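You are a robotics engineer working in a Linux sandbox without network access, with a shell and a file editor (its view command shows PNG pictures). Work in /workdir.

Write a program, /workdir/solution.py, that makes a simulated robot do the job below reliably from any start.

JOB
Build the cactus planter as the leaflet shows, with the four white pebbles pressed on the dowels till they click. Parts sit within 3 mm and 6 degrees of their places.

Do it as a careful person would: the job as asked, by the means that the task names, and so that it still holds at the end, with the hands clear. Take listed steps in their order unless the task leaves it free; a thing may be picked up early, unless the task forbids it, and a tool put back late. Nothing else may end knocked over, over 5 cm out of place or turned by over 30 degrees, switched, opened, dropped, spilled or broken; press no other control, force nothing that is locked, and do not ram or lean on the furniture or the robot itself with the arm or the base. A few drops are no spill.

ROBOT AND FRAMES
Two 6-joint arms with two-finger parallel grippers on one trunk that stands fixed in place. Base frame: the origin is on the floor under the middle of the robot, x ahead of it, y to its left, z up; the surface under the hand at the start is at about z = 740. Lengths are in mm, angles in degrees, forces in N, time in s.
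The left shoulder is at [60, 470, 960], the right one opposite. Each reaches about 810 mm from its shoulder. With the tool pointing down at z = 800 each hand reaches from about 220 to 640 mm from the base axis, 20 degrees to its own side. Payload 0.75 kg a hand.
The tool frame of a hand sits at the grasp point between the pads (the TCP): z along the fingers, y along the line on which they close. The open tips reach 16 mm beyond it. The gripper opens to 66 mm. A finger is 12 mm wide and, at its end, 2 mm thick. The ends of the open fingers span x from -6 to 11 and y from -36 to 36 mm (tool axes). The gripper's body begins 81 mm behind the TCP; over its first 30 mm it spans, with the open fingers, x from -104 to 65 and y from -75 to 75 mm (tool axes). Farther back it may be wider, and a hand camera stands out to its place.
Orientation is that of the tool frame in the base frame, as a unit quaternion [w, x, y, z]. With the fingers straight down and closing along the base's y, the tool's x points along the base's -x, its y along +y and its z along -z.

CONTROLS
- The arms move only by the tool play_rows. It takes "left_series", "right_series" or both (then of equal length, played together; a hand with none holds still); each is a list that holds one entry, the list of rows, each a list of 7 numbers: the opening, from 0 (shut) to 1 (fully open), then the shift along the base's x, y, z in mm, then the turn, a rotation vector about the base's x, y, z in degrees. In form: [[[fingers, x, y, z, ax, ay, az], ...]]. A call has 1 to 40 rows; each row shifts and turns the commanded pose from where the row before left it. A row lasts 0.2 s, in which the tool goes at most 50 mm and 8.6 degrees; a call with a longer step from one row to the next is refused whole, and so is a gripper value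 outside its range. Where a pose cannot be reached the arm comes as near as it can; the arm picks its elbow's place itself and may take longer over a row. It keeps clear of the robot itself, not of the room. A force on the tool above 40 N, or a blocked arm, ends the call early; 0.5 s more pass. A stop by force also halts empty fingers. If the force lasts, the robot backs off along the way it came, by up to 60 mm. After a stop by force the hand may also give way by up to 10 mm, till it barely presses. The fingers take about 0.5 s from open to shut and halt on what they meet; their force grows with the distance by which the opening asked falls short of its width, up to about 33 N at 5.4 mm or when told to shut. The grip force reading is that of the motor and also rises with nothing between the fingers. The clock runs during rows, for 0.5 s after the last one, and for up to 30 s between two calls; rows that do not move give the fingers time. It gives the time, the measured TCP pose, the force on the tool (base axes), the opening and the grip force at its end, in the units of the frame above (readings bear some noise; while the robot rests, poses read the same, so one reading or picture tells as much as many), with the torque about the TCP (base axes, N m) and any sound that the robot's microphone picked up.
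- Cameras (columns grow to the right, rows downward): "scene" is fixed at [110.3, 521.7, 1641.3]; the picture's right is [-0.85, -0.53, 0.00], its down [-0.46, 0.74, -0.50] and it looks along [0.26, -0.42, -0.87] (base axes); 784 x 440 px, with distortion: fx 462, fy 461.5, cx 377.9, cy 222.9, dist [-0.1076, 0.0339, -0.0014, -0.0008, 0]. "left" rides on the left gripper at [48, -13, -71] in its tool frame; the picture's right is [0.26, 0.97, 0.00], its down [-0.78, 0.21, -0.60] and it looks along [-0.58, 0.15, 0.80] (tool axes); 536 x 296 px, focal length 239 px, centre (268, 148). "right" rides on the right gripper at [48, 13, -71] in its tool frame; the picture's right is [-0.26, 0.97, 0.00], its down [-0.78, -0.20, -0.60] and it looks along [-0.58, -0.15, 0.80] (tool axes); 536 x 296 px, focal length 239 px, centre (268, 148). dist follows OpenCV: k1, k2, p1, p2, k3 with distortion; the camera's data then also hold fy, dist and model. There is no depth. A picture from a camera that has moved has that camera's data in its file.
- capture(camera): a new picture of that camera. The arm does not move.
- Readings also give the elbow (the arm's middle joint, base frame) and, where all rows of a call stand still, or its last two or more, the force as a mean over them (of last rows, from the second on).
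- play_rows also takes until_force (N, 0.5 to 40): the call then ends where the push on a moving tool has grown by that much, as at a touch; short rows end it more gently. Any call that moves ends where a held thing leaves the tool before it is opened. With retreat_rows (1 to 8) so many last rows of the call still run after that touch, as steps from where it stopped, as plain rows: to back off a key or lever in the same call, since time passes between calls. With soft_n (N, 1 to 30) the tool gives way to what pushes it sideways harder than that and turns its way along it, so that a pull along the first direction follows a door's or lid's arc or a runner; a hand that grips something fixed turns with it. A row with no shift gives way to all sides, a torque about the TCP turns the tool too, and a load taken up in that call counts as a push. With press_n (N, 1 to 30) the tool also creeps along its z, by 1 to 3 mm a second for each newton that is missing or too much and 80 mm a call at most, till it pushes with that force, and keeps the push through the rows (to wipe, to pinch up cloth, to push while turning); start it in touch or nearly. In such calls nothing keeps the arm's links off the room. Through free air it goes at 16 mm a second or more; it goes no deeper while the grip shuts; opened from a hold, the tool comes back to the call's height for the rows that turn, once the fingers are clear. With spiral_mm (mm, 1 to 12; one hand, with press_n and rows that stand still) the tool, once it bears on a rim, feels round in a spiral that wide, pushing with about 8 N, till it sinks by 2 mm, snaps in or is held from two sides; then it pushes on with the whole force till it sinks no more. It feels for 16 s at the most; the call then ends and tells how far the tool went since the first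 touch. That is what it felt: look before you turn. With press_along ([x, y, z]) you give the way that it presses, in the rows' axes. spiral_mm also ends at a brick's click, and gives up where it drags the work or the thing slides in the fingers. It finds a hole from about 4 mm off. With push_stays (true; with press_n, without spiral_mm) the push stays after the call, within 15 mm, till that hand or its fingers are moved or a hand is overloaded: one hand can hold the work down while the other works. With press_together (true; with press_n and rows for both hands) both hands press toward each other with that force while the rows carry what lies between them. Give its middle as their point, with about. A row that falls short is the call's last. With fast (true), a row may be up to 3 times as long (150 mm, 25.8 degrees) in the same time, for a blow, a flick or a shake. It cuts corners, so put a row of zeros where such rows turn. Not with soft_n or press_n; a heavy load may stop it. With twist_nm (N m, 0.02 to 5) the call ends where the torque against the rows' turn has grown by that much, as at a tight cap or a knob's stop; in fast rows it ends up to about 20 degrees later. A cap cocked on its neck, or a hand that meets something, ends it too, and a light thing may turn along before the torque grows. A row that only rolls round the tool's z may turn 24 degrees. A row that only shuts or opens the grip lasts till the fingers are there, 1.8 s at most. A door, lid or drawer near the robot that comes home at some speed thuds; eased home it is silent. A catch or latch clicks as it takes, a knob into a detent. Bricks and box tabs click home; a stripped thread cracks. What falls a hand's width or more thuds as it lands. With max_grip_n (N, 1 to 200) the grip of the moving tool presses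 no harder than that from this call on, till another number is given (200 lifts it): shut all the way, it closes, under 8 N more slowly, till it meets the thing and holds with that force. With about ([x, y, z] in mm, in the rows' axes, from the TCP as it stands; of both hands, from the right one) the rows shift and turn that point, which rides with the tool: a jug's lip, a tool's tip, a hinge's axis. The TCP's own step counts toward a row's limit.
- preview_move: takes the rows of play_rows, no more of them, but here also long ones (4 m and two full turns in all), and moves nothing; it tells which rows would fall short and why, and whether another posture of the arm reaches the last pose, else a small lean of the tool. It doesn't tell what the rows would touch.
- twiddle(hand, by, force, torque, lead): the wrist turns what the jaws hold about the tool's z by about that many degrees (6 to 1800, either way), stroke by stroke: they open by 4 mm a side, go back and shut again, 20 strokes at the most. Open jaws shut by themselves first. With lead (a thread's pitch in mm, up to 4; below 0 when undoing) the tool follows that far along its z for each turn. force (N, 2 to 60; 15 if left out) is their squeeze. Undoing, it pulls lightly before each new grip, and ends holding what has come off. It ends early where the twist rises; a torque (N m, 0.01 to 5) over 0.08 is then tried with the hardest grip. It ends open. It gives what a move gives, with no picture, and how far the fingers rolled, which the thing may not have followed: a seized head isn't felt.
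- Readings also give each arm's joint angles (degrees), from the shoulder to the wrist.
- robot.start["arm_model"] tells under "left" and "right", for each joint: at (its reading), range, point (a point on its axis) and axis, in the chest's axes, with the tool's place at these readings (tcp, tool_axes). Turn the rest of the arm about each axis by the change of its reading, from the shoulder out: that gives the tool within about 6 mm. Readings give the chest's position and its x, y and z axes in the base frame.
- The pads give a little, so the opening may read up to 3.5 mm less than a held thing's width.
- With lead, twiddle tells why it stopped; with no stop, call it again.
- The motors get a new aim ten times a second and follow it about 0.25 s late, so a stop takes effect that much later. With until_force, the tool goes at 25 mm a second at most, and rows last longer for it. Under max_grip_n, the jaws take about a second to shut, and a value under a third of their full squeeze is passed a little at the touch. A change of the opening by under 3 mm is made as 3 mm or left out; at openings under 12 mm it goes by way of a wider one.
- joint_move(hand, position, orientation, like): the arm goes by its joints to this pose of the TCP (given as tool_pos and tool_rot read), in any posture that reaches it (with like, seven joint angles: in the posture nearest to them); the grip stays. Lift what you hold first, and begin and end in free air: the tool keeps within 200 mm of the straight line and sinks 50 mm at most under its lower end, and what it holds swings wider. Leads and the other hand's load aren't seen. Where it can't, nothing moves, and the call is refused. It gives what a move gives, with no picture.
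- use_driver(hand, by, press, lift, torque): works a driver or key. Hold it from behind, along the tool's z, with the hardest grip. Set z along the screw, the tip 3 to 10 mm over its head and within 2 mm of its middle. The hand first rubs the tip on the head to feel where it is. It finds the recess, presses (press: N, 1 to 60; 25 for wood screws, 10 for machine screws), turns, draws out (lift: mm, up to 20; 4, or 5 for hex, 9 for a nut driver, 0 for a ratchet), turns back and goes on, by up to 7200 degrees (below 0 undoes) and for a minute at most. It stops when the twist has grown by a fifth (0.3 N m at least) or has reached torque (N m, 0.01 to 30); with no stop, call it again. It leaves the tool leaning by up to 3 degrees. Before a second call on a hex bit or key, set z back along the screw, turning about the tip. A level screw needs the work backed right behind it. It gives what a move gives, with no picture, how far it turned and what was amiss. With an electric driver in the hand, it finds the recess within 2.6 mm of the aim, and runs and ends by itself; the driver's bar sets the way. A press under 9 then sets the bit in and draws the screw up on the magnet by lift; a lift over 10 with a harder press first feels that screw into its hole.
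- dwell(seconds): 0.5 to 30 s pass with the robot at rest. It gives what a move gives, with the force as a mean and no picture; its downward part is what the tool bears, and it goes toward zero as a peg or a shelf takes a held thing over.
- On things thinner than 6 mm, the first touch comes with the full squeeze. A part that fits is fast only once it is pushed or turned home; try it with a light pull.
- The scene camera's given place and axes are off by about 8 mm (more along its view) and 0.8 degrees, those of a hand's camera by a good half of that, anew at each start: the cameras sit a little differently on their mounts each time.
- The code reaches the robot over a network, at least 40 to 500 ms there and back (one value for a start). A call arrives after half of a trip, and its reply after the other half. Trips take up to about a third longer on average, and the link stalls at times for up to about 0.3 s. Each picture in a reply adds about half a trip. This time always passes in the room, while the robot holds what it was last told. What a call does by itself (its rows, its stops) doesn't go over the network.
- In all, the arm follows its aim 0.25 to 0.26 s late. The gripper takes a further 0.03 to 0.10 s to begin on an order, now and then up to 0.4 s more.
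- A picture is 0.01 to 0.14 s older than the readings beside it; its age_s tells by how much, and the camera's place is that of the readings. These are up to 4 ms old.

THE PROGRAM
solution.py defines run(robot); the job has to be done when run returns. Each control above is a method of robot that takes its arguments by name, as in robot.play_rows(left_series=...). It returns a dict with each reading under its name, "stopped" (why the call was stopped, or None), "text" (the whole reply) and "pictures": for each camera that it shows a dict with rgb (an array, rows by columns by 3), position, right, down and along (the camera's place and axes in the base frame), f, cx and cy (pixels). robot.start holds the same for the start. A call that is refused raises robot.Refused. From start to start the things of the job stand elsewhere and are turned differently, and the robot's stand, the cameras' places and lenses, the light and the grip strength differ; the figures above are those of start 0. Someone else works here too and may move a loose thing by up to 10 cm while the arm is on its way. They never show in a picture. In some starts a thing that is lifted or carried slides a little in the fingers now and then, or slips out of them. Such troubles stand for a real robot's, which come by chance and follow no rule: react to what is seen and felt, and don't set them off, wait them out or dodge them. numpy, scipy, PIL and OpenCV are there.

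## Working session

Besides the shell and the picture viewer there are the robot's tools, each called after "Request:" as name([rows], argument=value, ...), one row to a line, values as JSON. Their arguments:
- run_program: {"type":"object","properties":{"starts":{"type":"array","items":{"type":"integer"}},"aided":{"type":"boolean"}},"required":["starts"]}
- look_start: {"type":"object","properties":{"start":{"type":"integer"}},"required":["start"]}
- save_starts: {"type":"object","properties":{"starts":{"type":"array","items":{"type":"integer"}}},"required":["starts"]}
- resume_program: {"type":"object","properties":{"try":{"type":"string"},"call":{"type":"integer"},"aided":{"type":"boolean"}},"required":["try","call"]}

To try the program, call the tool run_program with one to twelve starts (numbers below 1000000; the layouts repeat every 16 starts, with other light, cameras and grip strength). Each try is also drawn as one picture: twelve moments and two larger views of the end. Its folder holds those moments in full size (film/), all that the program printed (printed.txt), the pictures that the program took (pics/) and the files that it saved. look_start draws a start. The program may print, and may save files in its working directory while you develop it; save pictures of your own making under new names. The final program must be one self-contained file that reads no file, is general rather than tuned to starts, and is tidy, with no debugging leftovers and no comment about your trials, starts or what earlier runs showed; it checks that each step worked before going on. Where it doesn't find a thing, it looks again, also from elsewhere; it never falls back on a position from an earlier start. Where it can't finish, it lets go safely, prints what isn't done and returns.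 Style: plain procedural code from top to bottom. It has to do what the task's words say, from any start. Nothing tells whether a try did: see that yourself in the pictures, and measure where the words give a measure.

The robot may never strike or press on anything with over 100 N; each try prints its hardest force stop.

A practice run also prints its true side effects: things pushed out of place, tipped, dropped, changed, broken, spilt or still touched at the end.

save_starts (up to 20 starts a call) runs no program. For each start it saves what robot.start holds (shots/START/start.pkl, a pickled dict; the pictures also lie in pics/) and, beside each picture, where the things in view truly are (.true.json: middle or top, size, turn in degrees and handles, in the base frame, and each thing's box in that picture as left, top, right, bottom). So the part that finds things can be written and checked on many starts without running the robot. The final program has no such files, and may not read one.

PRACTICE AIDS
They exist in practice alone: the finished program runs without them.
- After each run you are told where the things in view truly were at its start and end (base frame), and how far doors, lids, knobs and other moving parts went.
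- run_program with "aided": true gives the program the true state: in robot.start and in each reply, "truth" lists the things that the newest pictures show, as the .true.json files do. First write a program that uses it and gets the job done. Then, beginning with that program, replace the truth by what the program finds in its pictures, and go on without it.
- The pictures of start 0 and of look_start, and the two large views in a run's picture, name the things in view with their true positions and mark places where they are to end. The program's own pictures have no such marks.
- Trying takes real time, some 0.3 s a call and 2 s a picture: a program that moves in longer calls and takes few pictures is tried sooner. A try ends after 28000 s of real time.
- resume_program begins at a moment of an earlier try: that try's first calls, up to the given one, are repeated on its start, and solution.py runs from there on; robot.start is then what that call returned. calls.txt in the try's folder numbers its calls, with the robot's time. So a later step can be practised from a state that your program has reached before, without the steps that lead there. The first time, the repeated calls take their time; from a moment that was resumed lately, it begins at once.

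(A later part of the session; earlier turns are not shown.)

View /workdir/v/a.png

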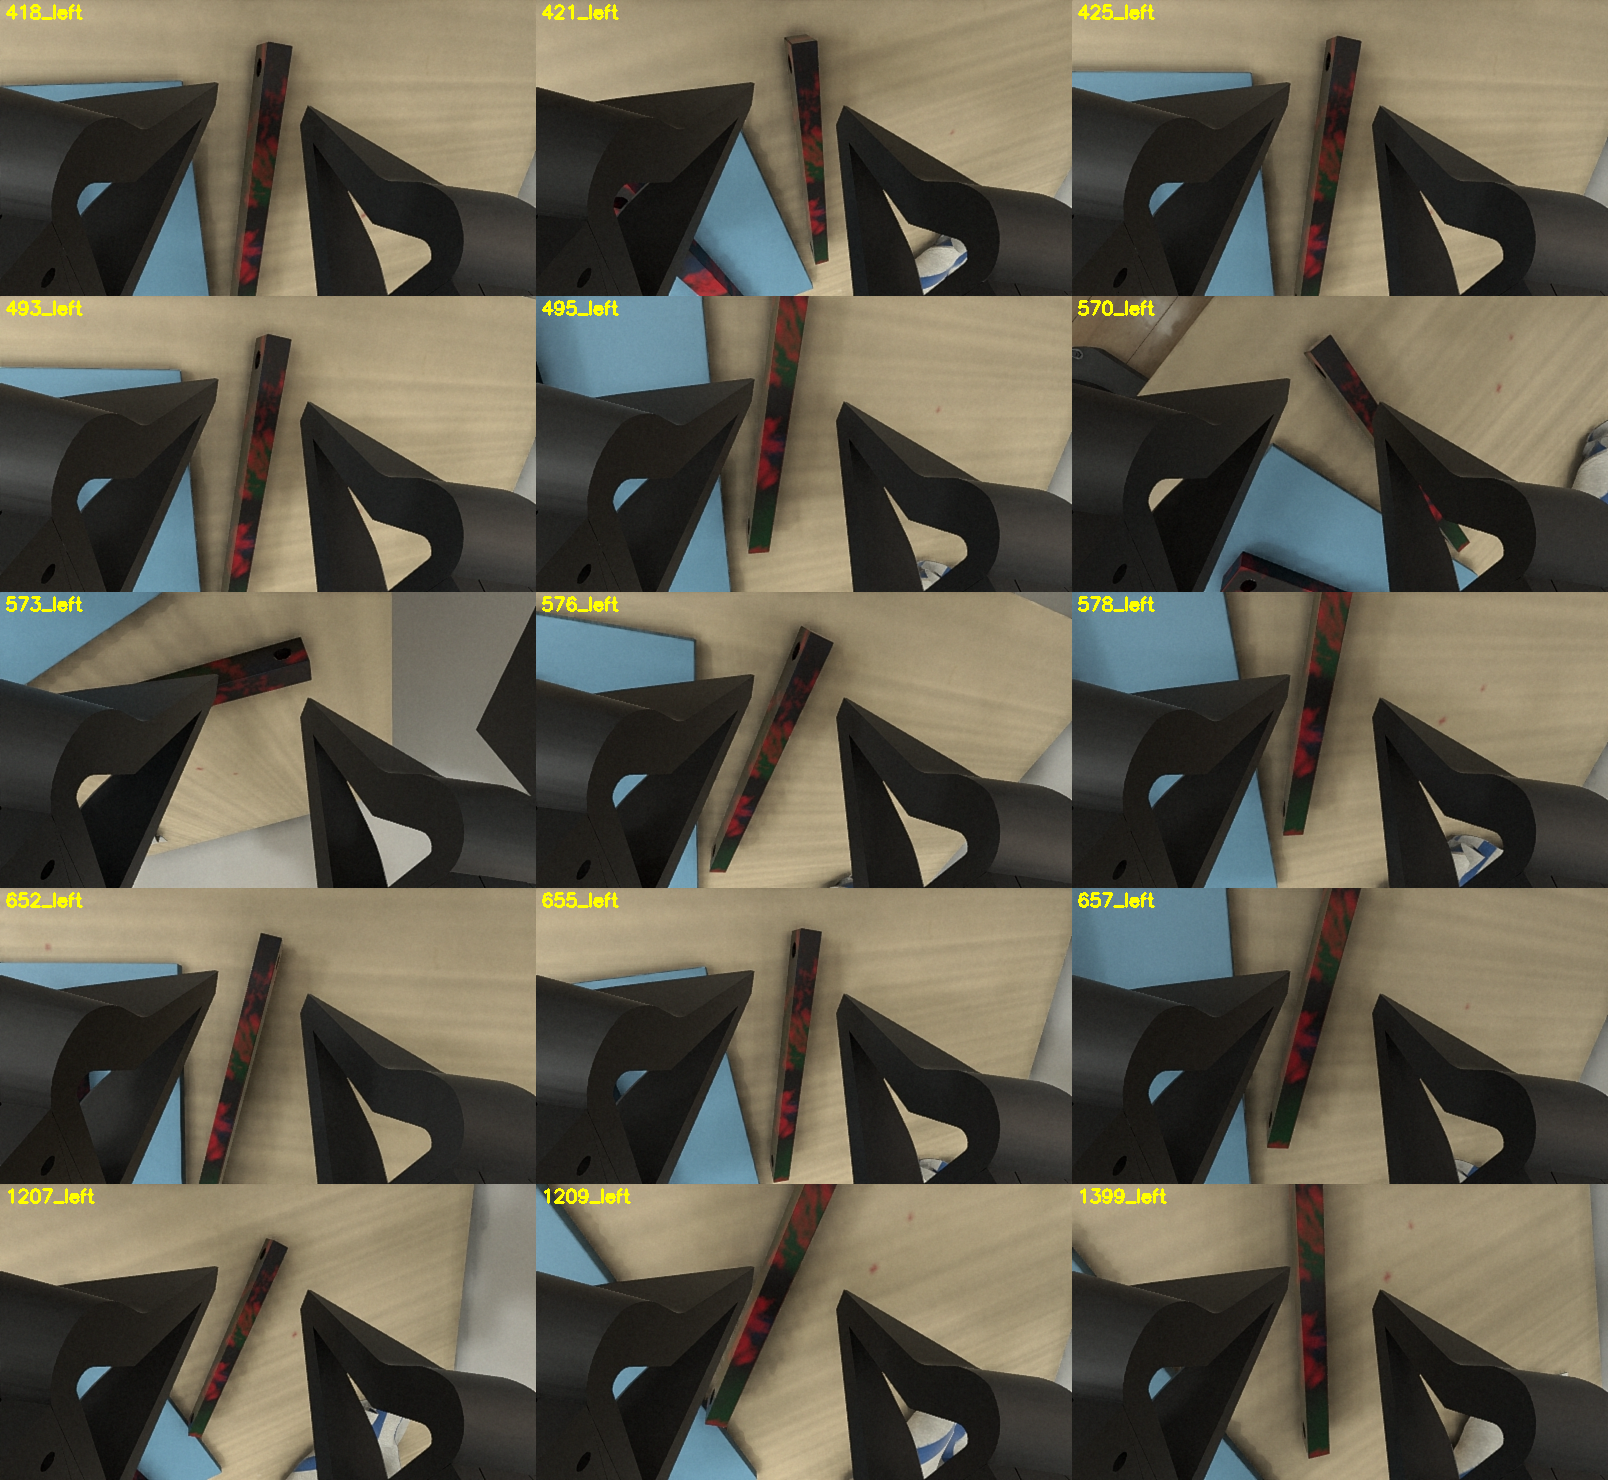

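```bash
cd /workdir && cat src/p5*
```

```text
# ---------------------------------------------------------------- finding things

CELL = 3.0
FOUND = 0.5  # the share of a thing's outline that must lie on edges
SURE = 0.75  # and the share beyond which no better match is looked for
WHOLE_TABLE = (200, 740, -660, 660)
NEAREST = 240.0  # the table does not come nearer to the robot than this
BOARDS = ("slat board", "cactus board")
CACTI = ("flat cactus", "round cactus", "tall cactus")
STONES = (*CACTI, "pebble")
KIT = {"base": 1, "bed": 1, "long slat": 4, "short slat": 2, **dict.fromkeys(CACTI, 1), "pebble": 4}
# the colour map that shows a thing from above, its size there, and heights at which to look for it
TOPS = {"base": ("orange", 196, 106, [756]), "bed": ("gravel", 140, 50, [796]),
        "long slat": ("dark", 190, 22, [756]), "short slat": ("red", 100, 22, [756]),
        "pebble": ("pebble", 20, 20, [757]), "round cactus": ("lime", 24, 24, [760, 776]),
        "tall cactus": ("green", 19, 19, [755, 785]), "flat cactus": ("teal", 19, 19, [753, 780])}


def grid_of(region, z):
    xs, ys = np.meshgrid(np.arange(region[0], region[1], CELL), np.arange(region[2], region[3], CELL), indexing="ij")
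    return np.dstack([xs, ys, np.full(xs.shape, z)]).astype(np.float32)


def covered(view, things):
    """A mask of the pixels that these things fill."""
    camera = camera_of(view)
    mask = np.zeros(view.rgb.shape[:2], np.uint8)
    for thing in things:
        pose = pose_of(thing, view)
        for piece in SHAPES[thing.kind]:
            pixels = pixels_of(view, camera, apply(pose, piece.corners))
            if pixels.min() > -1e4:
                cv2.fillConvexPoly(mask, cv2.convexHull(pixels.round().astype(np.int32)), 1)
    return cv2.dilate(mask, np.ones((5, 5))) > 0


def from_above(views, images, grid):
    """The images' weighted sum at the points of a level grid, and the sum of the weights."""
    out = np.zeros(grid.shape[:2] + (2,), np.float32)
    for view, image in zip(views, images):
        camera = camera_of(view).astype(np.float32)
        pixels = pixels_of(view, camera, grid)
        squared = (grid[..., 0] - camera[0, 3]) ** 2 + (grid[..., 1] - camera[1, 3]) ** 2
        height = max(camera[2, 3] - grid[0, 0, 2], 1)
        weight = sample(view.clear, pixels) * (height**2 / (squared + height**2)) ** 3 * min(300 / height, 1.2) ** 2
        out[..., 0] += sample(image, pixels) * weight / 255
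        out[..., 1] += weight
    return out


def box_contrast(above, size_x, size_y, yaw):
    """How much more of the colour lies in a turned box around each cell than just outside it."""
    half = int(np.hypot(size_x, size_y) / 2 / CELL) + 5
    xs, ys = np.mgrid[-half:half + 1, -half:half + 1] * CELL
    along = abs(xs * np.cos(yaw) + ys * np.sin(yaw)) - size_x / 2
    across = abs(ys * np.cos(yaw) - xs * np.sin(yaw)) - size_y / 2
    means = []
    for zone in (np.maximum(along, across) < 0, (along < 0) & (abs(across - 6) < 4.5), (across < 0) & (abs(along - 6) < 4.5)):
        means.append(cv2.filter2D(above, -1, (zone / zone.sum()).astype(np.float32), borderType=cv2.BORDER_CONSTANT))
    inside, sides, ends = (mean[..., 0] / (mean[..., 1] + 0.02) for mean in means)
    return (inside - (sides + ends) / 2) * ramp(means[0][..., 1], 0.1, 0.5)


def candidates(world, views, kind, region, count, lift=0):
    """The likeliest places of a thing of this kind, lift above its usual height: point and yaw."""
    colour, size_x, size_y, heights = TOPS[kind]
    parts = [thing for thing in world.things if thing.kind in KIT and thing.kind != "base"]
    if kind == "base" and world.seats[0].thing:
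        colour, heights, parts = "planter", [760, 790], []
    images = [view.maps[colour] * ~covered(view, parts) if kind != "pebble" else view.maps[colour] for view in views]
    yaws = [0.0] if size_x < 30 else np.arange(0, 180, 5 if size_x > 3 * size_y else 7.5) * DEG
    trials, scores = [], []
    for z in np.add(heights, lift):
        grid = grid_of(region, z)
        above = from_above(views, images, grid)
        seen = ramp(above[..., 1], 0.02, 0.2)
        above = np.dstack([above[..., 0] / (above[..., 1] + 1e-3) * seen, seen])
        trials += [(z, yaw) for yaw in yaws]
        scores += [box_contrast(above, size_x, size_y, yaw) for yaw in yaws]
    score, which = np.max(scores, 0), np.argmax(scores, 0)
    score[(height_at(world.clutter, grid) > TABLE) | (grid[..., 0] < NEAREST)] = 0
    found = []
    while len(found) < count and score.max() > 0.04:
        cell = np.unravel_index(score.argmax(), score.shape)
        z, yaw = trials[which[cell]]
        found.append((np.array([*grid[cell][:2], z], float), yaw))
        near = apply(inverse(flat_pose(*found[-1][0], yaw)), grid)
        score[(abs(near[..., 0]) < size_x / 2 + 12) & (abs(near[..., 1]) < size_y / 2 + 9)] = 0
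    return found


def height_at(heights, points):
    """Looks points up in a map of the whole table."""
    rows = np.clip(((points[..., 0] - WHOLE_TABLE[0]) / CELL + 0.5).astype(int), 0, heights.shape[0] - 1)
    columns = np.clip(((points[..., 1] - WHOLE_TABLE[2]) / CELL + 0.5).astype(int), 0, heights.shape[1] - 1)
    return heights[rows, columns]


def ground_under(world, points):
    """The height of the table, board, base plate or seated slat or bed under each point."""
    points = np.atleast_2d(points)
    ground = np.full(len(points), TABLE)
    for thing in world.things:
        if thing.kind in (*BOARDS, "base") or thing.kind not in STONES and thing.holder is world.base:
            pose, corners = pose_of(thing), SHAPES[thing.kind][0].corners
            over = (abs(apply(inverse(pose), points)[:, :2]) < corners.max(0)[:2]).all(1)
            ground[over] = np.maximum(ground[over], pose[2, 3] + corners[:, 2].max())
    return ground


def set_down(world, kind, pose):
    """The pose raised or lowered until the thing rests on the ground under its middle, or a slat on that under both halves."""
    if kind in BOARDS or kind == "base":
        return shift(z=TABLE + (PLATE / 2 if kind == "base" else 4) - pose[2, 3]) @ pose
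    reach = np.linspace(0, CORNERS[kind][:, 0].max() - 8, 9) * kind.endswith("slat")
    ground = min(ground_under(world, pose[:3, 3] + np.outer(side * reach, pose[:3, 0])).max() for side in (-1, 1))
    return shift(z=ground - apply(pose, CORNERS[kind])[:, 2].min()) @ pose


def ways_to_lie(kind, yaw, on_planter):
    """Groups of turns in which such a thing comes to rest, the usual first, each with its doubt."""
    level, loose = doubts(6, 0.3, 0.2, 20), doubts(6, 4, 12, 20)
    around = np.arange(0, 360, 45) * DEG
    if kind.endswith("slat"):
        return [[(turn(2, yaw), doubts(6, 5, 8, 6))],
                [(turn(2, yaw) @ turn(0, roll * DEG), doubts(6, 5, 12, 6)) for roll in (-35, 35, 90)]]
    if kind == "pebble":
        cocked = [(turn(2, angle) @ turn(0, 30 * DEG), doubts(6, 3, 8, 20)) for angle in around]
        return [[(turn(2, angle), level) for angle in around[:4]],
                [(turn(2, angle) @ turn(0, np.pi / 2), doubts(6, 0.7, 8, 20)) for angle in around[:4]]] + [cocked] * on_planter
    if kind in CACTI:
        tilts = (75, 115) if kind == "round cactus" else (90,)
        return [[(turn(2, angle), doubts(6, 0.5, 1, 20)) for angle in around[:4]],
                [(turn(2, angle) @ turn(0, tilt * DEG), loose) for angle in around for tilt in tilts]]
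    return [[(turn(2, yaw), level)]]


def lookalikes(kind):
    """Moves of a thing that leave much of its outline where it was."""
    if kind in STONES:
        return turn(2, np.arange(0, 360, 45) * DEG)
    return [shift(x, y) for x in (0, -7, 7, -14, 14) for y in (0, -7, 7)] if kind == "bed" else []


def best_fit(world, views, things, trials, slack):
    """Tries poses of the first thing, each with its doubt and perhaps slack mm off; gives back the best one fitted."""
    saved, fits = snapshot(world), []
    for things[0].pose, doubt in trials:
        loosen(world, things[0], doubt)
        adjust(world, views, things, reaches_for(views, things[0], slack), learn=False)
        seen, share = support(world, views, things)
        share, merit = (share, seen * (share - 0.4)) if seen > 40 else (0.0, -np.inf)
        fits.append(SimpleNamespace(pose=things[0].pose, doubt=doubt, share=share, merit=merit))
        restore(world, saved)
    return max(fits, key=lambda fit: fit.merit)


def reaches_for(views, thing, slack):
    """How far, in pixels, to search round by round for the edges of a thing that may be slack mm off."""
    scale = max([view.focus / length(camera_of(view)[:3, 3] - pose_of(thing, view)[:3, 3]) for view in views], default=1)
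    return [reach for reach in slack * scale * 0.62 ** np.arange(5) if reach > 4] + [3.9, 3, 2]


def nearest_views(views, point, count):
    """The views that show the point largest and from above."""
    def merit(view):
        camera = camera_of(view)
        ring = point + circle(8) * 15
        return sample(view.clear, pixels_of(view, camera, ring)[None]).mean() / length(camera[:3, 3] - point)
    ranked = sorted(views, key=merit, reverse=True)
    return [view for view in ranked[:count] if merit(view) > 0]


def hollowness(views, pose):
    """Above 0 if the views show a dark hole in the foot of a pebble posed so, below 0 if they show none."""
    rings = apply(pose, [circle(12) * radius - UP * PEBBLE / 2 for radius in (1.2, 2.4, 6.5, 7.5)])
    total = 0.0
    for view in views:
        camera = camera_of(view)
        ray, pixels = rings.mean((0, 1)) - camera[:3, 3], pixels_of(view, camera, rings)
        facing, light = ray @ pose[:3, 2] / length(ray), sample(view.rgb, pixels).sum(2)
        if facing > 0.15 and sample(view.clear, pixels).min() > 0.5:
            total += (1 - light[:2].mean() / max(np.median(light[2:]), 1) - 0.35 * facing) * facing / length(ray)
    return total


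def recognise(world, views, thing, point, yaw):
    """Tries the ways in which the thing may lie at the point, gives it the best one and returns its support."""
    views, whole, fits = nearest_views(views, point, 6), [thing] + riders(world, thing), []
    for group in ways_to_lie(thing.kind, yaw, bool(ground_under(world, point)[0] > TABLE + 50)):
        trials = [(set_down(world, thing.kind, shift(*point) @ rotation), doubt) for rotation, doubt in group]
        best = best_fit(world, views, whole, trials, 7)
        if len(lookalikes(thing.kind)) and best.share > (0.3 if thing.kind in STONES else 0.1):
            best = best_fit(world, views, whole, [(best.pose @ move, best.doubt) for move in lookalikes(thing.kind)], 3)
        fits.append(best)
        if best.share > 0.8 and thing.kind != "pebble":
            break
    best = max(fits, key=lambda fit: fit.merit)
    say("   fits", [fit.share for fit in fits], [fit.merit for fit in fits]) #dev
    thing.pose = best.pose
    if thing.kind == "pebble":
        thing.pose = max(thing.pose, thing.pose @ turn(1, np.pi), key=lambda pose: hollowness(views, pose))
    loosen(world, thing, best.doubt)
    say("  recognise", thing.kind, best.share, thing.pose[:3, 3], lean_of(thing.pose) / DEG) #dev
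    return best.share


def overlaps(world, thing):
    """Whether the thing would lie within another one."""
    points = apply(thing.pose, np.r_[np.zeros((1, 3)), SHAPES[thing.kind][0].corners * 0.3])
    for other in world.things:
        planes = SHAPES[other.kind][0].planes
        depth = (apply(inverse(pose_of(other)), points) @ planes[:, :3].T + planes[:, 3]).max(1)
        if other is not thing and (depth < -1).mean() > 0.4:
            return True
    return False


def missing(world, kind):
    return KIT[kind] - sum(thing.kind == kind for thing in world.things)


def discover(world, views, kind, region=WHOLE_TABLE):
    """Adds the things of this kind that the views show and that are not yet known; doubtful ones come last."""
    doubtful = []
    for point, yaw in (place for lift in (0, 42) if missing(world, kind)
                       for place in candidates(world, views, kind, region, KIT[kind] + (2 if lift else 4), lift)):
        thing = add_thing(world, kind, shift(*point), doubts(6, 4, 12, 20))
        share = recognise(world, views, thing, point, yaw) * (thing.pose[0, 3] > NEAREST and not overlaps(world, thing))
        if share < SURE:
            doubtful.append((share, thing.pose, np.sqrt(np.diag(world.spread)[thing.slot])))
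            forget(world, thing)
        if not missing(world, kind):
            return
    for share, pose, doubt in sorted(doubtful, key=lambda fit: -fit[0]):
        if share > FOUND and missing(world, kind):
            thing = add_thing(world, kind, pose, doubt)
            if overlaps(world, thing):
                forget(world, thing)


def map_clutter(world, views):
    """The heights of whatever is on the table but not of the kit, as far as no view shows bare table through it."""
    images = [np.where(covered(view, world.things), 255, view.maps["bare"]).astype(np.uint8) for view in views]
    filled = grid_of(WHOLE_TABLE, 0)[..., 0] > 340
    heights = np.full(filled.shape, TABLE, np.float32)
    for z in np.arange(TABLE + 10, TABLE + 200, 25):
        above = from_above(views, images, grid_of(WHOLE_TABLE, z))
        filled &= above[..., 0] <= 0.3 * above[..., 1]
        filled = cv2.morphologyEx(filled.astype(np.uint8), cv2.MORPH_OPEN, np.ones((11, 11))) > 0
        heights[filled] = z + 20
    world.clutter = cv2.dilate(heights, np.ones((5, 5)))


def blue_patches(views):
    """The middles of the two largest blue patches, the left one first, with yaws of at most 45 degrees."""
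    grid = grid_of(WHOLE_TABLE, TABLE + 8)
    above = from_above(views, [view.maps["blue"] for view in views], grid)
    blue = above[..., 0] / (above[..., 1] + 0.02)
    filled = cv2.morphologyEx(blue, cv2.MORPH_CLOSE, np.ones((15, 15))) > 0.5
    labels = cv2.connectedComponents(cv2.morphologyEx(filled.astype(np.uint8), cv2.MORPH_OPEN, np.ones((21, 21))))[1]
    found = []
    for _ in BOARDS:
        mean = cv2.blur(blue, (75, 75), borderType=cv2.BORDER_CONSTANT) * (labels > 0)
        cell = np.unravel_index(mean.argmax(), mean.shape)
        if mean[cell] < 0.25:
            raise Trouble("the two boards are not to be seen")
        patch = (labels == labels[cell]) & (length(grid - grid[cell]) < 195)
        middle, _, angle = cv2.minAreaRect(np.ascontiguousarray(grid[patch][:, :2]))
        found.append((np.array([*middle, TABLE]), ((angle + 45) % 90 - 45) * DEG))
        blue[patch] = labels[patch] = 0
    return sorted(found, key=lambda patch: -patch[0][1])


def calibrate(world, views):
    """Finds both arms' true geometry from the boards and the base, which are large enough to find without it."""
    for view in views:
        mask_fingers(view, 5)
    for arm in world.arms.values():
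        arm.table_colour = table_colour([view for view in views if view.arm is arm])
    for view in views:
        paint(view)
    orange = candidates(world, views, "base", WHOLE_TABLE, 1)
    if not orange:
        raise Trouble("the base is not to be seen")
    places = blue_patches(views) + orange
    blank, trials = snapshot(world), []
    for quarters in ((1, 1, 2), (0, 1, 2), (1, 0, 2), (0, 0, 2)):
        restore(world, blank)
        for kind, (point, yaw), quarter in zip((*BOARDS, "base"), places, quarters):
            pose = set_down(world, kind, flat_pose(*point, yaw - quarter * np.pi / 2))
            add_thing(world, kind, pose, doubts(20, 0.05, 0.02, 10))
        adjust(world, views, world.things, [50, 40, 30, 24, 18, 14, 10, 7, 5, 3], learn=False)
        trials.append((min(support(world, views, [thing])[1] for thing in world.things), snapshot(world)))
        if trials[-1][0] > 0.7:
            break
    share, best = max(trials, key=lambda trial: trial[0])
    say("calibrated", [trial[0] for trial in trials]) #dev
    if share < FOUND:
        restore(world, blank)
        raise Trouble("the boards and the base are not clearly seen")
    restore(world, best)
    for view in views:
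        mask_fingers(view)
    board = world.things[1]
    ways, shares = (board.pose, board.pose @ turn(2, np.pi)), []
    for board.pose in ways:
        shares.append(support(world, views, [board])[1])
    board.pose = ways[np.argmax(shares)]
    adjust(world, views, world.things, [3, 2])
    world.base = world.things[2]
```

```bash
cd /workdir && cat src/p4*
```

```text
# ---------------------------------------------------------------- what is known

ARM_DOUBT = np.r_[np.array([1.0, 0.6, 0.8, 2.4, 1.5, 2.0]) * DEG,  # joint offsets
                  np.full(3, 0.4 * DEG), 4, 4, 4,  # camera mount
                  np.full(3, 0.25 * DEG), 4, 3, 2,  # shoulder
                  1, 1]  # upper arm and forearm
VIEW_DOUBT = np.r_[np.full(3, 0.06 * DEG), np.full(3, 0.25)]
SIZE_DOUBT = 0.3  # how far a whole outline may lie outside or inside the shape
GLARE = 0.12  # pixels by which the bright side of an edge spreads over the dark side


def new_world(robot):
    """The unknowns are both arms' calibration and every thing's pose.

    spread is their covariance, drift how far they have been moved since it was last updated."""
    doubt = np.r_[ARM_DOUBT, ARM_DOUBT, np.ones(6 * 22)]
    world = SimpleNamespace(robot=robot, arms={hand: new_arm(hand) for hand in HANDS}, things=[],
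                            spread=np.diag(doubt**2), drift=np.zeros(len(doubt)), clutter=np.full((1, 1), TABLE),
                            base=None, seats=leaflet(), clicks=0, surveys=0, setbacks=0, dice=np.random.default_rng(0))
    for i, arm in enumerate(world.arms.values()):
        arm.slot = slice(20 * i, 20 * i + 20)
    note(world, robot.start)
    return world


def doubts(across, height, lean, yaw):
    """Standard deviations of a pose, from mm and degrees."""
    return np.array([lean * DEG, lean * DEG, yaw * DEG, across, across, height])


def loosen(world, thing, doubt):
    """Forgets how well the thing's pose was known."""
    world.spread[thing.slot, :] = world.spread[:, thing.slot] = world.drift[thing.slot] = 0
    world.spread[thing.slot, thing.slot] = np.diag(doubt**2)


def add_thing(world, kind, pose, doubt):
    """A thing's pose is given in the frame of its holder: the room, an arm's tool or another thing."""
    first = min(set(range(40, len(world.spread), 6)) - {thing.slot.start for thing in world.things})
    thing = SimpleNamespace(kind=kind, pose=pose, holder=None, slot=slice(first, first + 6))
    world.things.append(thing)
    loosen(world, thing, doubt)
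    return thing


def forget(world, thing):
    world.things = [other for other in world.things if other is not thing]


def riders(world, thing):
    return [other for other in world.things if other.holder is thing]


def holder_frame(thing, view=None):
    if thing.holder is None:
        return np.eye(4)
    if not hasattr(thing.holder, "hand"):
        return pose_of(thing.holder, view)
    if view is not None and view.arm is thing.holder:
        return tool_at(view.arm.true, view.joints)
    return tool_of(thing.holder)


def pose_of(thing, view=None):
    return holder_frame(thing, view) @ thing.pose


# ---------------------------------------------------------------- pictures

def stated_camera(picture):
    return pose_from(np.array([picture[way] for way in ("right", "down", "along")]).T, picture["position"])


def new_view(arm, picture):
    return SimpleNamespace(arm=arm, joints=joints_for(arm.stated, stated_camera(picture) @ inverse(arm.stated.mount)),
                           opening=arm.opening, rgb=np.ascontiguousarray(picture["rgb"], np.uint8),
                           focus=picture["f"], middle=np.array([picture["cx"], picture["cy"]]) - 0.5)


def camera_of(view):
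    return tool_at(view.arm.true, view.joints) @ view.arm.true.mount


def pixels_of(view, camera, points):
    """Where points show in the picture; those behind the camera fall far outside it."""
    seen = (points - camera[:3, 3]) @ camera[:3, :3]
    pixels = seen[..., :2] / np.maximum(seen[..., 2:], 1) * view.focus + view.middle
    return np.where(seen[..., 2:] > 15, pixels, -1e4)


def pixel_rays(view, camera, stride):
    rows, columns = np.mgrid[0:view.rgb.shape[0]:stride, 0:view.rgb.shape[1]:stride]
    pixels = np.c_[columns.ravel(), rows.ravel()] + (stride - 1) / 2
    return np.c_[(pixels - view.middle) / view.focus, np.ones(len(pixels))] @ camera[:3, :3].T, rows.shape


def sample(image, pixels):
    """The image's values at an array of pixels with two leading axes; 0 outside it."""
    pixels = np.clip(pixels, -100, 2000).astype(np.float32)
    return cv2.remap(image, pixels[..., 0], pixels[..., 1], cv2.INTER_LINEAR)


def mask_fingers(view, margin=1.0):
    """view.clear becomes 1 where the fingers leave the picture free."""
    rays, shape = pixel_rays(view, view.arm.true.mount, 4)
    clear = np.ones(len(rays), np.float32)
    for side, pieces in FINGERS.items():
        for piece in pieces:
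            hits = hit_distances(piece, shift(y=side * view.opening / 2), view.arm.true.mount[:3, 3], rays, margin)
            clear[np.isfinite(hits)] = 0
    view.clear = cv2.resize(clear.reshape(shape), view.rgb.shape[1::-1])


# hue in degrees, its tolerance, and the least saturation
HUES = {"blue": (152, 32, 0.16), "orange": (-37, 17, 0.36), "red": (2, 17, 0.3), "pink": (29, 13, 0.35),
        "yellow": (-83, 12, 0.42), "lime": (-107, 12, 0.27), "green": (-130, 15, 0.24), "teal": (-151, 14, 0.22),
        "wood": (-60, 14, 0.31)}


def ramp(values, zero, one):
    return np.clip((values - zero) / (one - zero), 0, 1)


def table_colour(views):
    """The colour that the bare table has in one camera."""
    grid = np.stack(np.meshgrid(np.arange(320, 620, 8), np.arange(-500, 500, 8), [TABLE]), -1)[:, :, 0]
    colours = []
    for view in views:
        pixels = pixels_of(view, camera_of(view), grid)
        colours.append(sample(view.rgb, pixels)[sample(view.clear, pixels) > 0.99])
    colours = np.concatenate(colours).astype(float) + 1
    warmth = colours[:, 0] / colours[:, 2]
    colours = colours[(warmth > 1.08) & (warmth < 1.7) & (colours[:, 1] > 90)]
    if len(colours) < 500:
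        raise Trouble("the table is not to be seen")
    unclipped = colours[colours.max(1) < 250]
    return np.median(unclipped if len(unclipped) > 200 else colours, 0)


def paint(view):
    """view.maps tells for each colour how much each pixel looks like it, from 0 to 255."""
    smooth = cv2.GaussianBlur(view.rgb.astype(np.float32), (0, 0), 0.7)
    red, green, blue = cv2.split(np.log(smooth / view.arm.table_colour.astype(np.float32) + 0.04))
    across, upward = red - green + 0.09, blue - green - 0.17
    hue, saturation = np.degrees(np.arctan2(upward, across)), np.hypot(across, upward)
    light = np.maximum(red, np.maximum(green, blue - 0.17))
    maps = {name: ramp(abs((hue - middle + 180) % 360 - 180), 1.3 * width, 0.7 * width)
            * ramp(saturation, 0.8 * least, 1.2 * least) for name, (middle, width, least) in HUES.items()}
    maps["blue"] *= ramp(light, -1.1, -0.7)
    maps["dark"] = np.maximum(ramp(light, -0.45, -0.75) * (1 - maps["orange"]), maps["red"])
    maps["white"] = ramp(saturation, 0.18, 0.09) * ramp(light, -0.6, -0.3)
    table = ramp(np.hypot(red - green, blue - green), 0.12, 0.06) * ramp(light, -0.8, -0.5)
    maps["pebble"] = 0.4 * maps["white"] + 0.6 * ramp(blue, -0.4, 0.6)
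    maps["bare"] = np.maximum(table, ramp(smooth[..., 1], 235, 248))
    grain = cv2.GaussianBlur(abs(green - cv2.medianBlur(green, 5)), (0, 0), 4)
    maps["gravel"] = ramp(grain, 0.006, 0.018) * ramp(cv2.GaussianBlur(saturation, (0, 0), 3), 0.3, 0.22) \
        * ramp(cv2.GaussianBlur(light, (0, 0), 3), -0.7, -0.4)
    maps["planter"] = np.maximum(maps["orange"], np.maximum(maps["dark"], maps["gravel"]))
    view.maps = {name: (values * 255).astype(np.uint8) for name, values in maps.items()}


# ---------------------------------------------------------------- fitting outlines

def hidden(world, view, eye, points):
    """Which points lie behind a known thing."""
    out = np.zeros(len(points), bool)
    for thing in world.things:
        pose = pose_of(thing, view)
        for piece in SHAPES[thing.kind]:
            out |= hit_distances(piece, pose, eye, points - eye, -0.3) < 0.995
    return out


def outline(world, view, things):
    """Visible points on the outlines of the things, with the outward direction in the picture."""
    camera = camera_of(view)
    eye = camera[:3, 3]
    parts = []
    for number, thing in enumerate(things):
        pose = pose_of(thing, view)
        local_eye = apply(inverse(pose), eye)
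        for piece in SHAPES[thing.kind]:
            facing = np.einsum("nij,nj->ni", piece.faces, local_eye - piece.points) > 0
            rim = facing[:, 0] != facing[:, 1]
            points, ways = piece.points[rim], piece.ways[rim]
            outward = np.cross(ways, points - local_eye)
            outward *= (np.sign(((points - piece.centre) * outward).sum(1)) / length(outward))[:, None]
            points = points + piece.rounding * (outward - piece.faces[rim].sum(1))
            parts.append((np.full(len(points), number), np.full(len(points), COLOURS.index(piece.colour)), points,
                          apply(pose, points), ways @ pose[:3, :3].T, outward @ pose[:3, :3].T))
    owner, colour, local, points, ways, outward = map(np.concatenate, zip(*parts))
    pixels = pixels_of(view, camera, points)
    keep = sample(view.clear, pixels[None])[0] > 0.5
    keep[keep] = ~hidden(world, view, eye, points[keep])
    normals = (outward @ camera[:3, :3])[:, :2]
    span = np.minimum(length(pixels_of(view, camera, points + ways) - pixels), 20)
    scale = view.focus / length(points - eye)
    return SimpleNamespace(owner=owner[keep], colour=colour[keep], local=local[keep], pixels=pixels[keep],
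                           normals=normals[keep] / length(normals[keep])[:, None], span=span[keep], scale=scale[keep])


def find_edges(world, view, things, reach):
    """Looks up to reach pixels to both sides of each outline point for the true edge.

    Far searches go by where the piece's colour ends, near ones by the sharpest change there."""
    edges = outline(world, view, things)
    rows = np.arange(len(edges.owner))
    edges.off, edges.trust = np.zeros(len(rows)), np.zeros(len(rows))
    if not len(rows):
        return edges
    stride, width = max(0.5, reach / 12), 5
    steps = int(reach / stride) + width + 1
    offsets = np.arange(-steps, steps + 1) * stride
    inner = slice(width, -width)
    lines = edges.pixels[:, None] + edges.normals[:, None] * offsets[:, None]
    beside = edges.normals[:, None, ::-1] * [1, -1]
    colours = sum(sample(view.rgb, lines + beside * k).astype(np.float32) for k in (-1, 0, 1)) / 3
    change = (np.roll(colours, -1, 1) - np.roll(colours, 1, 1))[:, inner]
    contrast = length(change)
    ends = np.zeros(contrast.shape, np.float32)
    for index in np.unique(edges.colour):
        name, own = COLOURS[index], edges.colour == index
        if name == "hole":
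            contrast[own] = np.maximum(change[own].sum(2), 0) / np.sqrt(3)
        if name in view.maps:
            step = np.r_[np.ones(width), 0, -np.ones(width)][None] / width / 255
            ends[own] = cv2.filter2D(sample(view.maps[name], lines[own]), cv2.CV_32F, step)[:, inner]
        else:
            ends[own] = np.minimum(contrast[own] / 40, 1)
    clear = cv2.erode(sample(view.clear, lines), np.ones((1, 7)))[:, inner] > 0.6
    signal = ends if reach > 4 else contrast
    peaks = (signal >= np.roll(signal, 1, 1)) & (signal >= np.roll(signal, -1, 1)) & clear
    peaks[:, [0, -1]] = False
    strength = peaks * (ends if reach > 4 else contrast * np.clip(ends + 0.2, 0, 1))
    best = np.clip((strength * np.exp(-0.5 * (offsets[inner] / reach) ** 2)).argmax(1), 1, signal.shape[1] - 2)
    low, peak, high = (signal[rows, best + k] for k in (-1, 0, 1))
    edges.off = offsets[inner][best] + stride * np.clip((high - low) / (4 * peak - 2 * low - 2 * high + 1e-3), -1, 1)
    edges.off += GLARE * np.sign(change[rows, best].sum(1))
    edges.trust = ramp(strength[rows, best], *((0.2, 0.6) if reach > 4 else (1.5, 7)))
    edges.span *= clear[:, clear.shape[1] // 2]
    return edges


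def influence(world, view, thing, origin):
    """How each unknown, and last the view's own error, moves the thing against the camera."""
    arm = view.arm
    out = np.zeros((6, len(world.spread) + 6))
    out[:, -6:] = twists(camera_of(view), origin)
    own = out[:, arm.slot]
    own[:, 6:12] = -out[:, -6:]
    while True:
        frame = holder_frame(thing, view).copy()
        frame[:3, 3] = pose_of(thing, view)[:3, 3]
        out[:, thing.slot] = twists(frame, origin)
        if thing.holder is None or hasattr(thing.holder, "hand"):
            break
        thing = thing.holder
    if thing.holder is arm:
        out[:, -6:] = 0
        return out
    links = arm_links(arm.true, view.joints)
    own[:, :6] = -joint_twists(arm.true, view.joints, origin)
    own[:, 12:18] = -twists(arm.true.shoulder, origin)
    own[3:, 18:] = -np.c_[links[1][:3, 2], links[2][:3, 0]]
    return out


def misfits(view, camera, pose, edges, rows):
    """How far outline points lie outside their edges, and how that grows as the thing moves."""
    points = apply(pose, edges.local[rows])
    seen = (points - camera[:3, 3]) @ camera[:3, :3]
    normals = edges.normals[rows]
    slopes = seen[:, :2] / seen[:, 2:]
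    errors = ((slopes * view.focus + view.middle - edges.pixels[rows]) * normals).sum(1) - edges.off[rows]
    pull = (np.c_[normals, -(normals * slopes).sum(1)] * view.focus / seen[:, 2:]) @ camera[:3, :3].T
    return errors, np.c_[np.cross(points - pose[:3, 3], pull), pull]


def solve_out(matrix, vector, doubt):
    """Normal equations without their last unknowns, which have this doubt."""
    n = len(matrix) - len(doubt)
    gain = np.linalg.solve(matrix[n:, n:] + np.diag(doubt**-2.0), matrix[n:, :n]).T
    return matrix[:n, :n] - gain @ matrix[n:, :n], vector[:n] - gain @ vector[n:]


def view_equations(world, view, things, edges, blur):
    camera = camera_of(view)
    size = len(world.spread) + 6
    matrix, vector = np.zeros((size, size)), np.zeros(size)
    for number, thing in enumerate(things):
        rows = (edges.owner == number) & (edges.trust > 0)
        if rows.sum() < 4:
            continue
        pose = pose_of(thing, view)
        errors, slopes = misfits(view, camera, pose, edges, rows)
        weights = edges.trust[rows] * np.minimum(edges.span[rows] / 3, 1) / (1 + (errors / (1.6 * blur)) ** 2) ** 2 / blur**2
        holes = edges.colour[rows] == COLOURS.index("hole")
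        slopes = np.c_[slopes, slopes, edges.scale[rows] * holes, edges.scale[rows] * ~holes]
        shape_doubt = np.r_[np.full(3, 0.1 / length(CORNERS[thing.kind]).max()), np.full(3, 0.1), SIZE_DOUBT, SIZE_DOUBT]
        small, side = solve_out(slopes.T @ (slopes * weights[:, None]), slopes.T @ (weights * errors), shape_doubt)
        moves = influence(world, view, thing, pose[:3, 3])
        matrix += moves.T @ small @ moves
        vector += moves.T @ side
    return solve_out(matrix, vector, VIEW_DOUBT)


def take_step(world, step):
    world.drift += step
    for arm in world.arms.values():
        build, change = arm.true, step[arm.slot]
        build.offsets = build.offsets + change[:6]
        build.mount = build.mount @ nudge(change[6:12])
        build.shoulder = build.shoulder @ nudge(change[12:18])
        build.upper += change[18]
        build.fore += change[19]
    for thing in world.things:
        place = thing.pose[:3, 3] + step[thing.slot][3:]
        thing.pose = nudge(step[thing.slot]) @ thing.pose
        thing.pose[:3, 3] = place


def adjust(world, views, things, reaches, learn=True):
    """Fits the calibration and the things' poses to the edges in the views, from coarse to fine."""
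    prior = np.linalg.inv(world.spread)
    for reach in reaches:
        found = [find_edges(world, view, things, reach) for view in views]
        for blur in (reach / 2, reach / 3):
            matrix, vector = prior.copy(), prior @ world.drift
            for view, edges in zip(views, found):
                more_matrix, more_vector = view_equations(world, view, things, edges, blur)
                matrix += more_matrix
                vector += more_vector
            take_step(world, -np.linalg.solve(matrix, vector))
    if learn:
        spread = np.linalg.inv(matrix)
        world.spread = (spread + spread.T) / 2
        world.drift[:] = 0


def support(world, views, things):
    """The length, in pixels, of the things' visible outline, and the share of it that lies on edges."""
    seen = matched = 0.0
    for view in views:
        edges = find_edges(world, view, things, 2.5)
        seen += edges.span.sum()
        matched += (edges.span * edges.trust * ramp(abs(edges.off) / np.maximum(1, 0.7 * edges.scale), 1.6, 0.6)).sum()
    return seen, matched / max(seen, 1)


def snapshot(world):
    return (world.spread.copy(), world.drift.copy(), [(arm, copy(arm.true)) for arm in world.arms.values()],
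            [(thing, thing.pose, thing.holder) for thing in world.things])


def restore(world, saved):
    spread, drift, builds, things = saved
    world.spread, world.drift = spread.copy(), drift.copy()
    world.things = [thing for thing, _, _ in things]
    for arm, build in builds:
        arm.true = copy(build)
    for thing, pose, holder in things:
        thing.pose, thing.holder = pose, holder
```

```bash
cd /workdir && cat tail_res.py tail_dev.py; cat devlog.py | head -70; grep -n "^37[0-9] \|^30[0-9] " runs/032_start173/calls.txt | tr '\n' ';'
```

```text
def run(robot, run=run):
    import sys, pickle, os, time, traceback; sys.path.insert(0, '/workdir'); import devlog, json
    np.set_printoptions(precision=2, suppress=True, linewidth=200)
    robot = devlog.Log(robot, globals()); opts = json.load(open('/workdir/v/res.json')); globals().update(opts.get('set', {}))
    w = pickle.load(open('/workdir/runs/' + opts['state'], 'rb')); w.robot = robot; w.setbacks = opts.get('setbacks', 0)
    if 'left_tool_rot' in robot.start: note(w, robot.start)
    first = [1]; real = survey
    globals().update(new_world=lambda r: w, wake=lambda w: 0, survey=lambda w: first.pop() if first else real(w))
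    exec(opts.get('code', ''), globals(), {'w': w})
    try: run(robot)
    except Exception:
        say(traceback.format_exc()); print(traceback.format_exc()[-400:])


def run(robot, run=run):
    import sys, pickle, os, time, traceback; sys.path.insert(0, '/workdir'); import devlog, json
    np.set_printoptions(precision=2, suppress=True, linewidth=200)
    robot = devlog.Log(robot, globals())
    opts = json.load(open('opts.json' if os.path.exists('opts.json') else '/workdir/v/opts.json')); json.dump(opts, open('opts.json', 'w'))
    globals().update(opts.get('set', {}))
    if 'stages' in opts: globals()['open_seats'] = lambda world, f=open_seats: [s for s in f(world) if s.stage in opts['stages']]
    try: run(robot)
    except Exception:
        say(traceback.format_exc()); print(traceback.format_exc()[-400:])
    print('cpu %.0f' % time.process_time())
import pickle, time, numpy as np
KIND={'planter base':'base','gravel bed':'bed','pebble finial':'pebble','round pebble cactus':'round cactus','tall pebble cactus':'tall cactus','flat pebble cactus':'flat cactus'}
class Log:
    """dev wrapper: records every call and reply"""
    def __init__(s, robot, G=None):
        s.robot=robot; s.start=robot.start; s.Refused=robot.Refused; s.G=G
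        s.f=open('log.pkl','wb'); s.n=0; s.t0=time.time(); s.time=0; s.put('start',{},robot.start)
    def put(s,name,kw,r):
        r=dict(r); r['pictures']={c:dict(p) for c,p in r.get('pictures',{}).items()}; s.last=r; s.time=r.get('time',s.time)
        pickle.dump((name,kw,r,time.time()-s.t0),s.f); s.f.flush()
    def keep(s,world):
        world.robot=None; pickle.dump(world,open(f'state_{s.n}.pkl','wb')); world.robot=s; s.G['say']('=== state',s.n,'t',s.time)
    def report(s,world,word,thing):
        G=s.G; T=s.last.get('truth',[]); P=G['pose_of'](thing); C=G['CORNERS'][thing.kind]; c=G['apply'](P,(C.min(0)+C.max(0))/2)
        own=[t for t in T if KIND.get(t['name'],t['name'])==thing.kind]; base=[t for t in T if t['name']=='planter base']
        if base: s.base=base[0]
        if not own or 'base' not in s.__dict__: return G['say'](' >',word,s.n,thing.kind)
        B=G['flat_pose'](*s.base['centre'][:2],748.5,s.base['yaw']*np.pi/180); W=world.base.pose
        if B[:2,0]@W[:2,0]<0: B=B@G['turn'](2,np.pi)
        mine=G['apply'](np.linalg.inv(W),c); t=min(own,key=lambda t:np.linalg.norm(G['apply'](np.linalg.inv(B),t['centre'])-mine)); true=G['apply'](np.linalg.inv(B),t['centre'])
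        G['say'](' >',word,s.n,thing.kind,'true-mine',(true-mine).round(1),'z',t['centre'][2],'tilt',t['tilt'],'/%.0f'%(G['lean_of'](P)*57.3),'dyaw %.0f'%((t['yaw']-(G['yaw_of'](P)+G['yaw_of'](B)-G['yaw_of'](W))*57.3+90)%180-90),'' if base else '(old base)')
    def __getattr__(s,name):
        def call(**kw):
            s.n+=1
            r=getattr(s.robot,name)(**kw); s.put(name,kw,r); return r
        return call
def load(path):
    out=[]
    with open(path,'rb') as f:
        while True:
            try: out.append(pickle.load(f))
            except (EOFError,pickle.UnpicklingError): return out
300:300 506.2 s play_rows;301:301 507.4 s play_rows;302:302 508.6 s play_rows;303:303 508.7 s capture;304:304 510.9 s play_rows;305:305 511.7 s joint_move;306:306 512.6 s play_rows;307:307 513.8 s play_rows;308:308 516.2 s play_rows;309:309 519.0 s play_rows;370:370 626.6 s play_rows;371:371 655.6 s play_rows;372:372 656.4 s joint_move;373:373 656.4 s capture;374:374 658.7 s play_rows;375:375 659.5 s joint_move;376:376 659.6 s capture;377:377 661.9 s play_rows;378:378 662.7 s joint_move;379:379 662.7 s capture;
```

```bash
cd /workdir && for r in runs/031_*; do echo "== $r"; grep -h -A1 "CHECKED" $r/dev.txt | grep -v '^--' | cut -c1-170 | paste - - | cut -c1-220; done | head -90
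```

```text
== runs/031_start144
 > CHECKED 752 flat cactus true-mine [ 0.  -0.7  0.5] z 825.0 tilt 0 /0 dyaw 2 	 off -1.71 [-0.43  0.38  0.31]
 > CHECKED 758 tall cactus true-mine [ 0.1 -0.5 -0.2] z 829.0 tilt 0 /0 dyaw 6 	 off 1.33 [ 0.66 -0.56  0.86]
 > CHECKED 765 round cactus true-mine [ 0.7 -0.   1.2] z 819.0 tilt 0 /1 dyaw -2 	 off 1.05 [-1.04  0.13 -0.96]
 > CHECKED 771 bed true-mine [-0.2 -0.9  0.6] z 784.0 tilt 0 /0 dyaw 1 	 off 0.24 [-1.    1.63 -0.1 ]
 > CHECKED 795 bed true-mine [ 0.3 -0.4  0.5] z 784.0 tilt 0 /0 dyaw 0 	 off -0.01 [-0.05 -0.52  0.03]
== runs/031_start145
 > CHECKED 780 flat cactus true-mine [0.2 0.9 0.8] z 825.0 tilt 0 /0 dyaw 1 	 off -2.0 [-0.43 -0.87 -0.04]
 > CHECKED 786 tall cactus true-mine [-0.3  0.1  0.4] z 829.0 tilt 0 /0 dyaw 4 	 off -0.14 [-0.09  1.05  0.31]
 > CHECKED 792 round cactus true-mine [0.6 0.5 0.9] z 819.0 tilt 0 /0 dyaw 4 	 off -3.56 [ 0.18  0.34 -0.65]
 > CHECKED 798 bed true-mine [-0.5  0.7  0.5] z 784.0 tilt 0 /0 dyaw 0 	 off -0.33 [-0.91 -0.48 -0.05]
== runs/031_start146
 > CHECKED 915 flat cactus true-mine [0.  0.2 1. ] z 825.0 tilt 0 /0 dyaw -1 	 off 1.21 [-0.54 -0.37 -0.19]
 > CHECKED 921 tall cactus true-mine [-0.4 -0.7  0.2] z 829.0 tilt 0 /1 dyaw 1 	 off -4.23 [-0.7   1.23  0.53]
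 > CHECKED 927 round cactus true-mine [-0.2  0.   1. ] z 819.0 tilt 0 /0 dyaw 3 	 off 7.84 [ 0.49 -0.27 -0.78]
 > CHECKED 951 round cactus true-mine [0.1 0.4 1.1] z 819.0 tilt 0 /0 dyaw 5 	 off 0.57 [ 0.55  0.34 -0.89]
 > CHECKED 957 bed true-mine [-0.1  0.8  0.7] z 784.0 tilt 0 /0 dyaw 0 	 off 0.74 [ 2.27 -0.16 -0.2 ]
 > CHECKED 986 bed true-mine [-0.1  0.7  0.8] z 784.0 tilt 0 /0 dyaw -0 	 off 0.22 [ 0.84  0.03 -0.29]
== runs/031_start147
 > CHECKED 797 flat cactus true-mine [0.7 0.7 0.7] z 825.0 tilt 0 /0 dyaw -0 	 off -10.96 [0.33 0.02 0.06]
 > CHECKED 820 flat cactus true-mine [0.5 0.7 0.8] z 825.0 tilt 0 /0 dyaw 1 	 off -1.3 [-0.49  0.01 -0.01]
 > CHECKED 826 tall cactus true-mine [ 0.9 -0.6  0.4] z 829.0 tilt 0 /1 dyaw -7 	 off 12.5 [0.56 0.19 0.28]
 > CHECKED 849 tall cactus true-mine [0.4 0.2 0.4] z 829.0 tilt 0 /1 dyaw -3 	 off -4.15 [-0.55  0.18  0.32]
 > CHECKED 855 round cactus true-mine [0.7 0.3 1. ] z 819.0 tilt 0 /0 dyaw -2 	 off -5.42 [-0.49 -0.33 -0.71]
 > CHECKED 861 bed true-mine [0.5 0.  0.4] z 784.0 tilt 0 /0 dyaw 0 	 off -0.36 [-1.63 -1.64  0.11]
 > CHECKED 887 bed true-mine [0.6 0.7 0.8] z 784.0 tilt 0 /0 dyaw 0 	 off -0.08 [ 0.6  0.9 -0.3]
== runs/031_start149
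 > CHECKED 1044 flat cactus true-mine [-0.9 -0.4  0.5] z 825.0 tilt 0 /0 dyaw 0 	 off -2.36 [0.53 0.04 0.3 ]
 > CHECKED 1050 tall cactus true-mine [-0.5  0.   0. ] z 829.0 tilt 0 /0 dyaw -0 	 off -11.7 [-0.35  1.25  0.67]
 > CHECKED 1076 tall cactus true-mine [ 0.1 -0.1 -0. ] z 829.0 tilt 0 /0 dyaw 4 	 off -5.27 [0.4  0.62 0.74]
 > CHECKED 1082 round cactus true-mine [-0.   0.8  1.2] z 819.0 tilt 0 /0 dyaw 2 	 off -66.45 [-0.08 -0.07 -0.96]
 > CHECKED 1109 round cactus true-mine [-0.   0.5  0.7] z 819.0 tilt 0 /0 dyaw -1 	 off 4.65 [ 0.64 -0.57 -0.4 ]
 > CHECKED 1115 bed true-mine [-0.4 -0.1  0.8] z 784.0 tilt 0 /0 dyaw -0 	 off 0.28 [ 1.09  2.26 -0.31]
 > CHECKED 1142 bed true-mine [ 0.7 -0.1  0.6] z 784.0 tilt 0 /0 dyaw -0 	 off 0.16 [ 1.44  0.82 -0.14]
 > CHECKED 1169 bed true-mine [ 0.5 -0.   0.7] z 784.0 tilt 0 /0 dyaw 0 	 off -0.21 [ 0.94  0.04 -0.17]
== runs/031_start150
== runs/031_start152
 > CHECKED 863 flat cactus true-mine [-0.4 -0.8  0.9] z 825.0 tilt 0 /0 dyaw -0 	 off -1.89 [ 0.28  0.04 -0.09]
 > CHECKED 869 tall cactus true-mine [-0.6  0.8  0.2] z 829.0 tilt 0 /0 dyaw -0 	 off -0.56 [ 0.44 -0.21  0.54]
 > CHECKED 875 round cactus true-mine [0.8 0.2 0.9] z 819.0 tilt 0 /0 dyaw 2 	 off 0.08 [ 0.12  0.5  -0.7 ]
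 > CHECKED 881 bed true-mine [-0.3  0.3  0.4] z 784.0 tilt 0 /0 dyaw -0 	 off -0.51 [-1.4   2.15  0.11]
 > CHECKED 907 bed true-mine [ 0.2 -0.8  0.4] z 784.0 tilt 0 /1 dyaw -1 	 off 0.58 [-0.76  1.58  0.09]
 > CHECKED 933 bed true-mine [ 0.5 -0.8  0.4] z 784.0 tilt 0 /1 dyaw -0 	 off 0.11 [0.86 0.52 0.12]
== runs/031_start154
== runs/031_start155
 > CHECKED 987 flat cactus true-mine [ 0.2 -1.3  0.7] z 825.0 tilt 0 /0 dyaw 0 	 off -0.03 [-0.09  0.82  0.08]
 > CHECKED 993 tall cactus true-mine [-0.1 -0.4  0.2] z 829.0 tilt 0 /0 dyaw -3 	 off 1.24 [ 0.37 -0.7   0.46]
 > CHECKED 999 round cactus true-mine [-0.1 -0.7  0.8] z 819.0 tilt 0 /0 dyaw 2 	 off -2.17 [-0.49  0.14 -0.54]
 > CHECKED 1005 bed true-mine [-0.7 -0.5  0.1] z 784.0 tilt 0 /0 dyaw 0 	 off -0.1 [ 0.65 -2.3   0.36]
 > CHECKED 1027 bed true-mine [-0.1 -0.6  0.3] z 784.0 tilt 0 /0 dyaw 0 	 off -0.17 [ 0.75 -1.52  0.25]
 > CHECKED 1051 bed true-mine [-0.8 -0.3  0.4] z 784.0 tilt 0 /0 dyaw -0 	 off 0.11 [-0.63  0.38  0.15]
== runs/031_start156
 > CHECKED 1038 flat cactus true-mine [-0.6 -0.3  0.9] z 825.0 tilt 0 /0 dyaw 1 	 off -3.03 [ 0.24 -0.69 -0.05]
 > CHECKED 1044 tall cactus true-mine [-0.3  0.5  0.4] z 829.0 tilt 0 /0 dyaw -1 	 off 1.41 [-0.49 -0.32  0.35]
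 > CHECKED 1050 round cactus true-mine [-0.8  0.4  0.9] z 819.0 tilt 0 /0 dyaw 4 	 off -4.04 [ 0.61  0.16 -0.69]
 > CHECKED 1056 bed true-mine [-0.6  0.7  0.9] z 784.0 tilt 0 /0 dyaw 0 	 off -0.05 [ 0.94  2.13 -0.38]
 > CHECKED 1080 bed true-mine [ 0.5 -0.3  0.6] z 784.0 tilt 0 /0 dyaw 0 	 off -0.12 [ 0.09 -0.48 -0.1 ]
== runs/031_start157
 > CHECKED 858 flat cactus true-mine [-1.   0.2  0.7] z 825.0 tilt 0 /1 dyaw 2 	 off -3.82 [-0.56  0.49  0.13]
 > CHECKED 864 tall cactus true-mine [-0.4  0.1 -0. ] z 829.0 tilt 0 /1 dyaw 1 	 off 0.24 [-0.82  0.76  0.71]
 > CHECKED 871 round cactus true-mine [-0.2  0.5  1. ] z 819.0 tilt 0 /1 dyaw 1 	 off -46.59 [-0.82  0.85 -0.77]
 > CHECKED 898 round cactus true-mine [-0.   0.3  1. ] z 819.0 tilt 0 /0 dyaw -2 	 off 1.41 [ 0.13 -0.66 -0.74]
 > CHECKED 904 bed true-mine [-0.6  0.7  1. ] z 784.0 tilt 0 /0 dyaw -0 	 off 1.18 [-0.96  0.85 -0.48]
== runs/031_start158
 > CHECKED 820 flat cactus true-mine [0.2 0.1 0.6] z 825.0 tilt 0 /1 dyaw -1 	 off -1.0 [-0.34 -0.39  0.15]
 > CHECKED 826 tall cactus true-mine [-0.   0.7 -0.2] z 829.0 tilt 0 /0 dyaw -0 	 off -6.68 [-0.24 -0.38  0.89]
 > CHECKED 851 tall cactus true-mine [-0.3  1.1  0.3] z 829.0 tilt 0 /0 dyaw -5 	 off 4.1 [-1.06  1.    0.43]
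 > CHECKED 857 round cactus true-mine [0.8 0.3 1. ] z 819.0 tilt 0 /0 dyaw -3 	 off 0.91 [ 0.41  0.47 -0.79]
 > CHECKED 863 bed true-mine [ 0.1 -0.3  1.1] z 784.0 tilt 0 /0 dyaw -1 	 off -0.15 [ 0.47 -0.51 -0.63]
```

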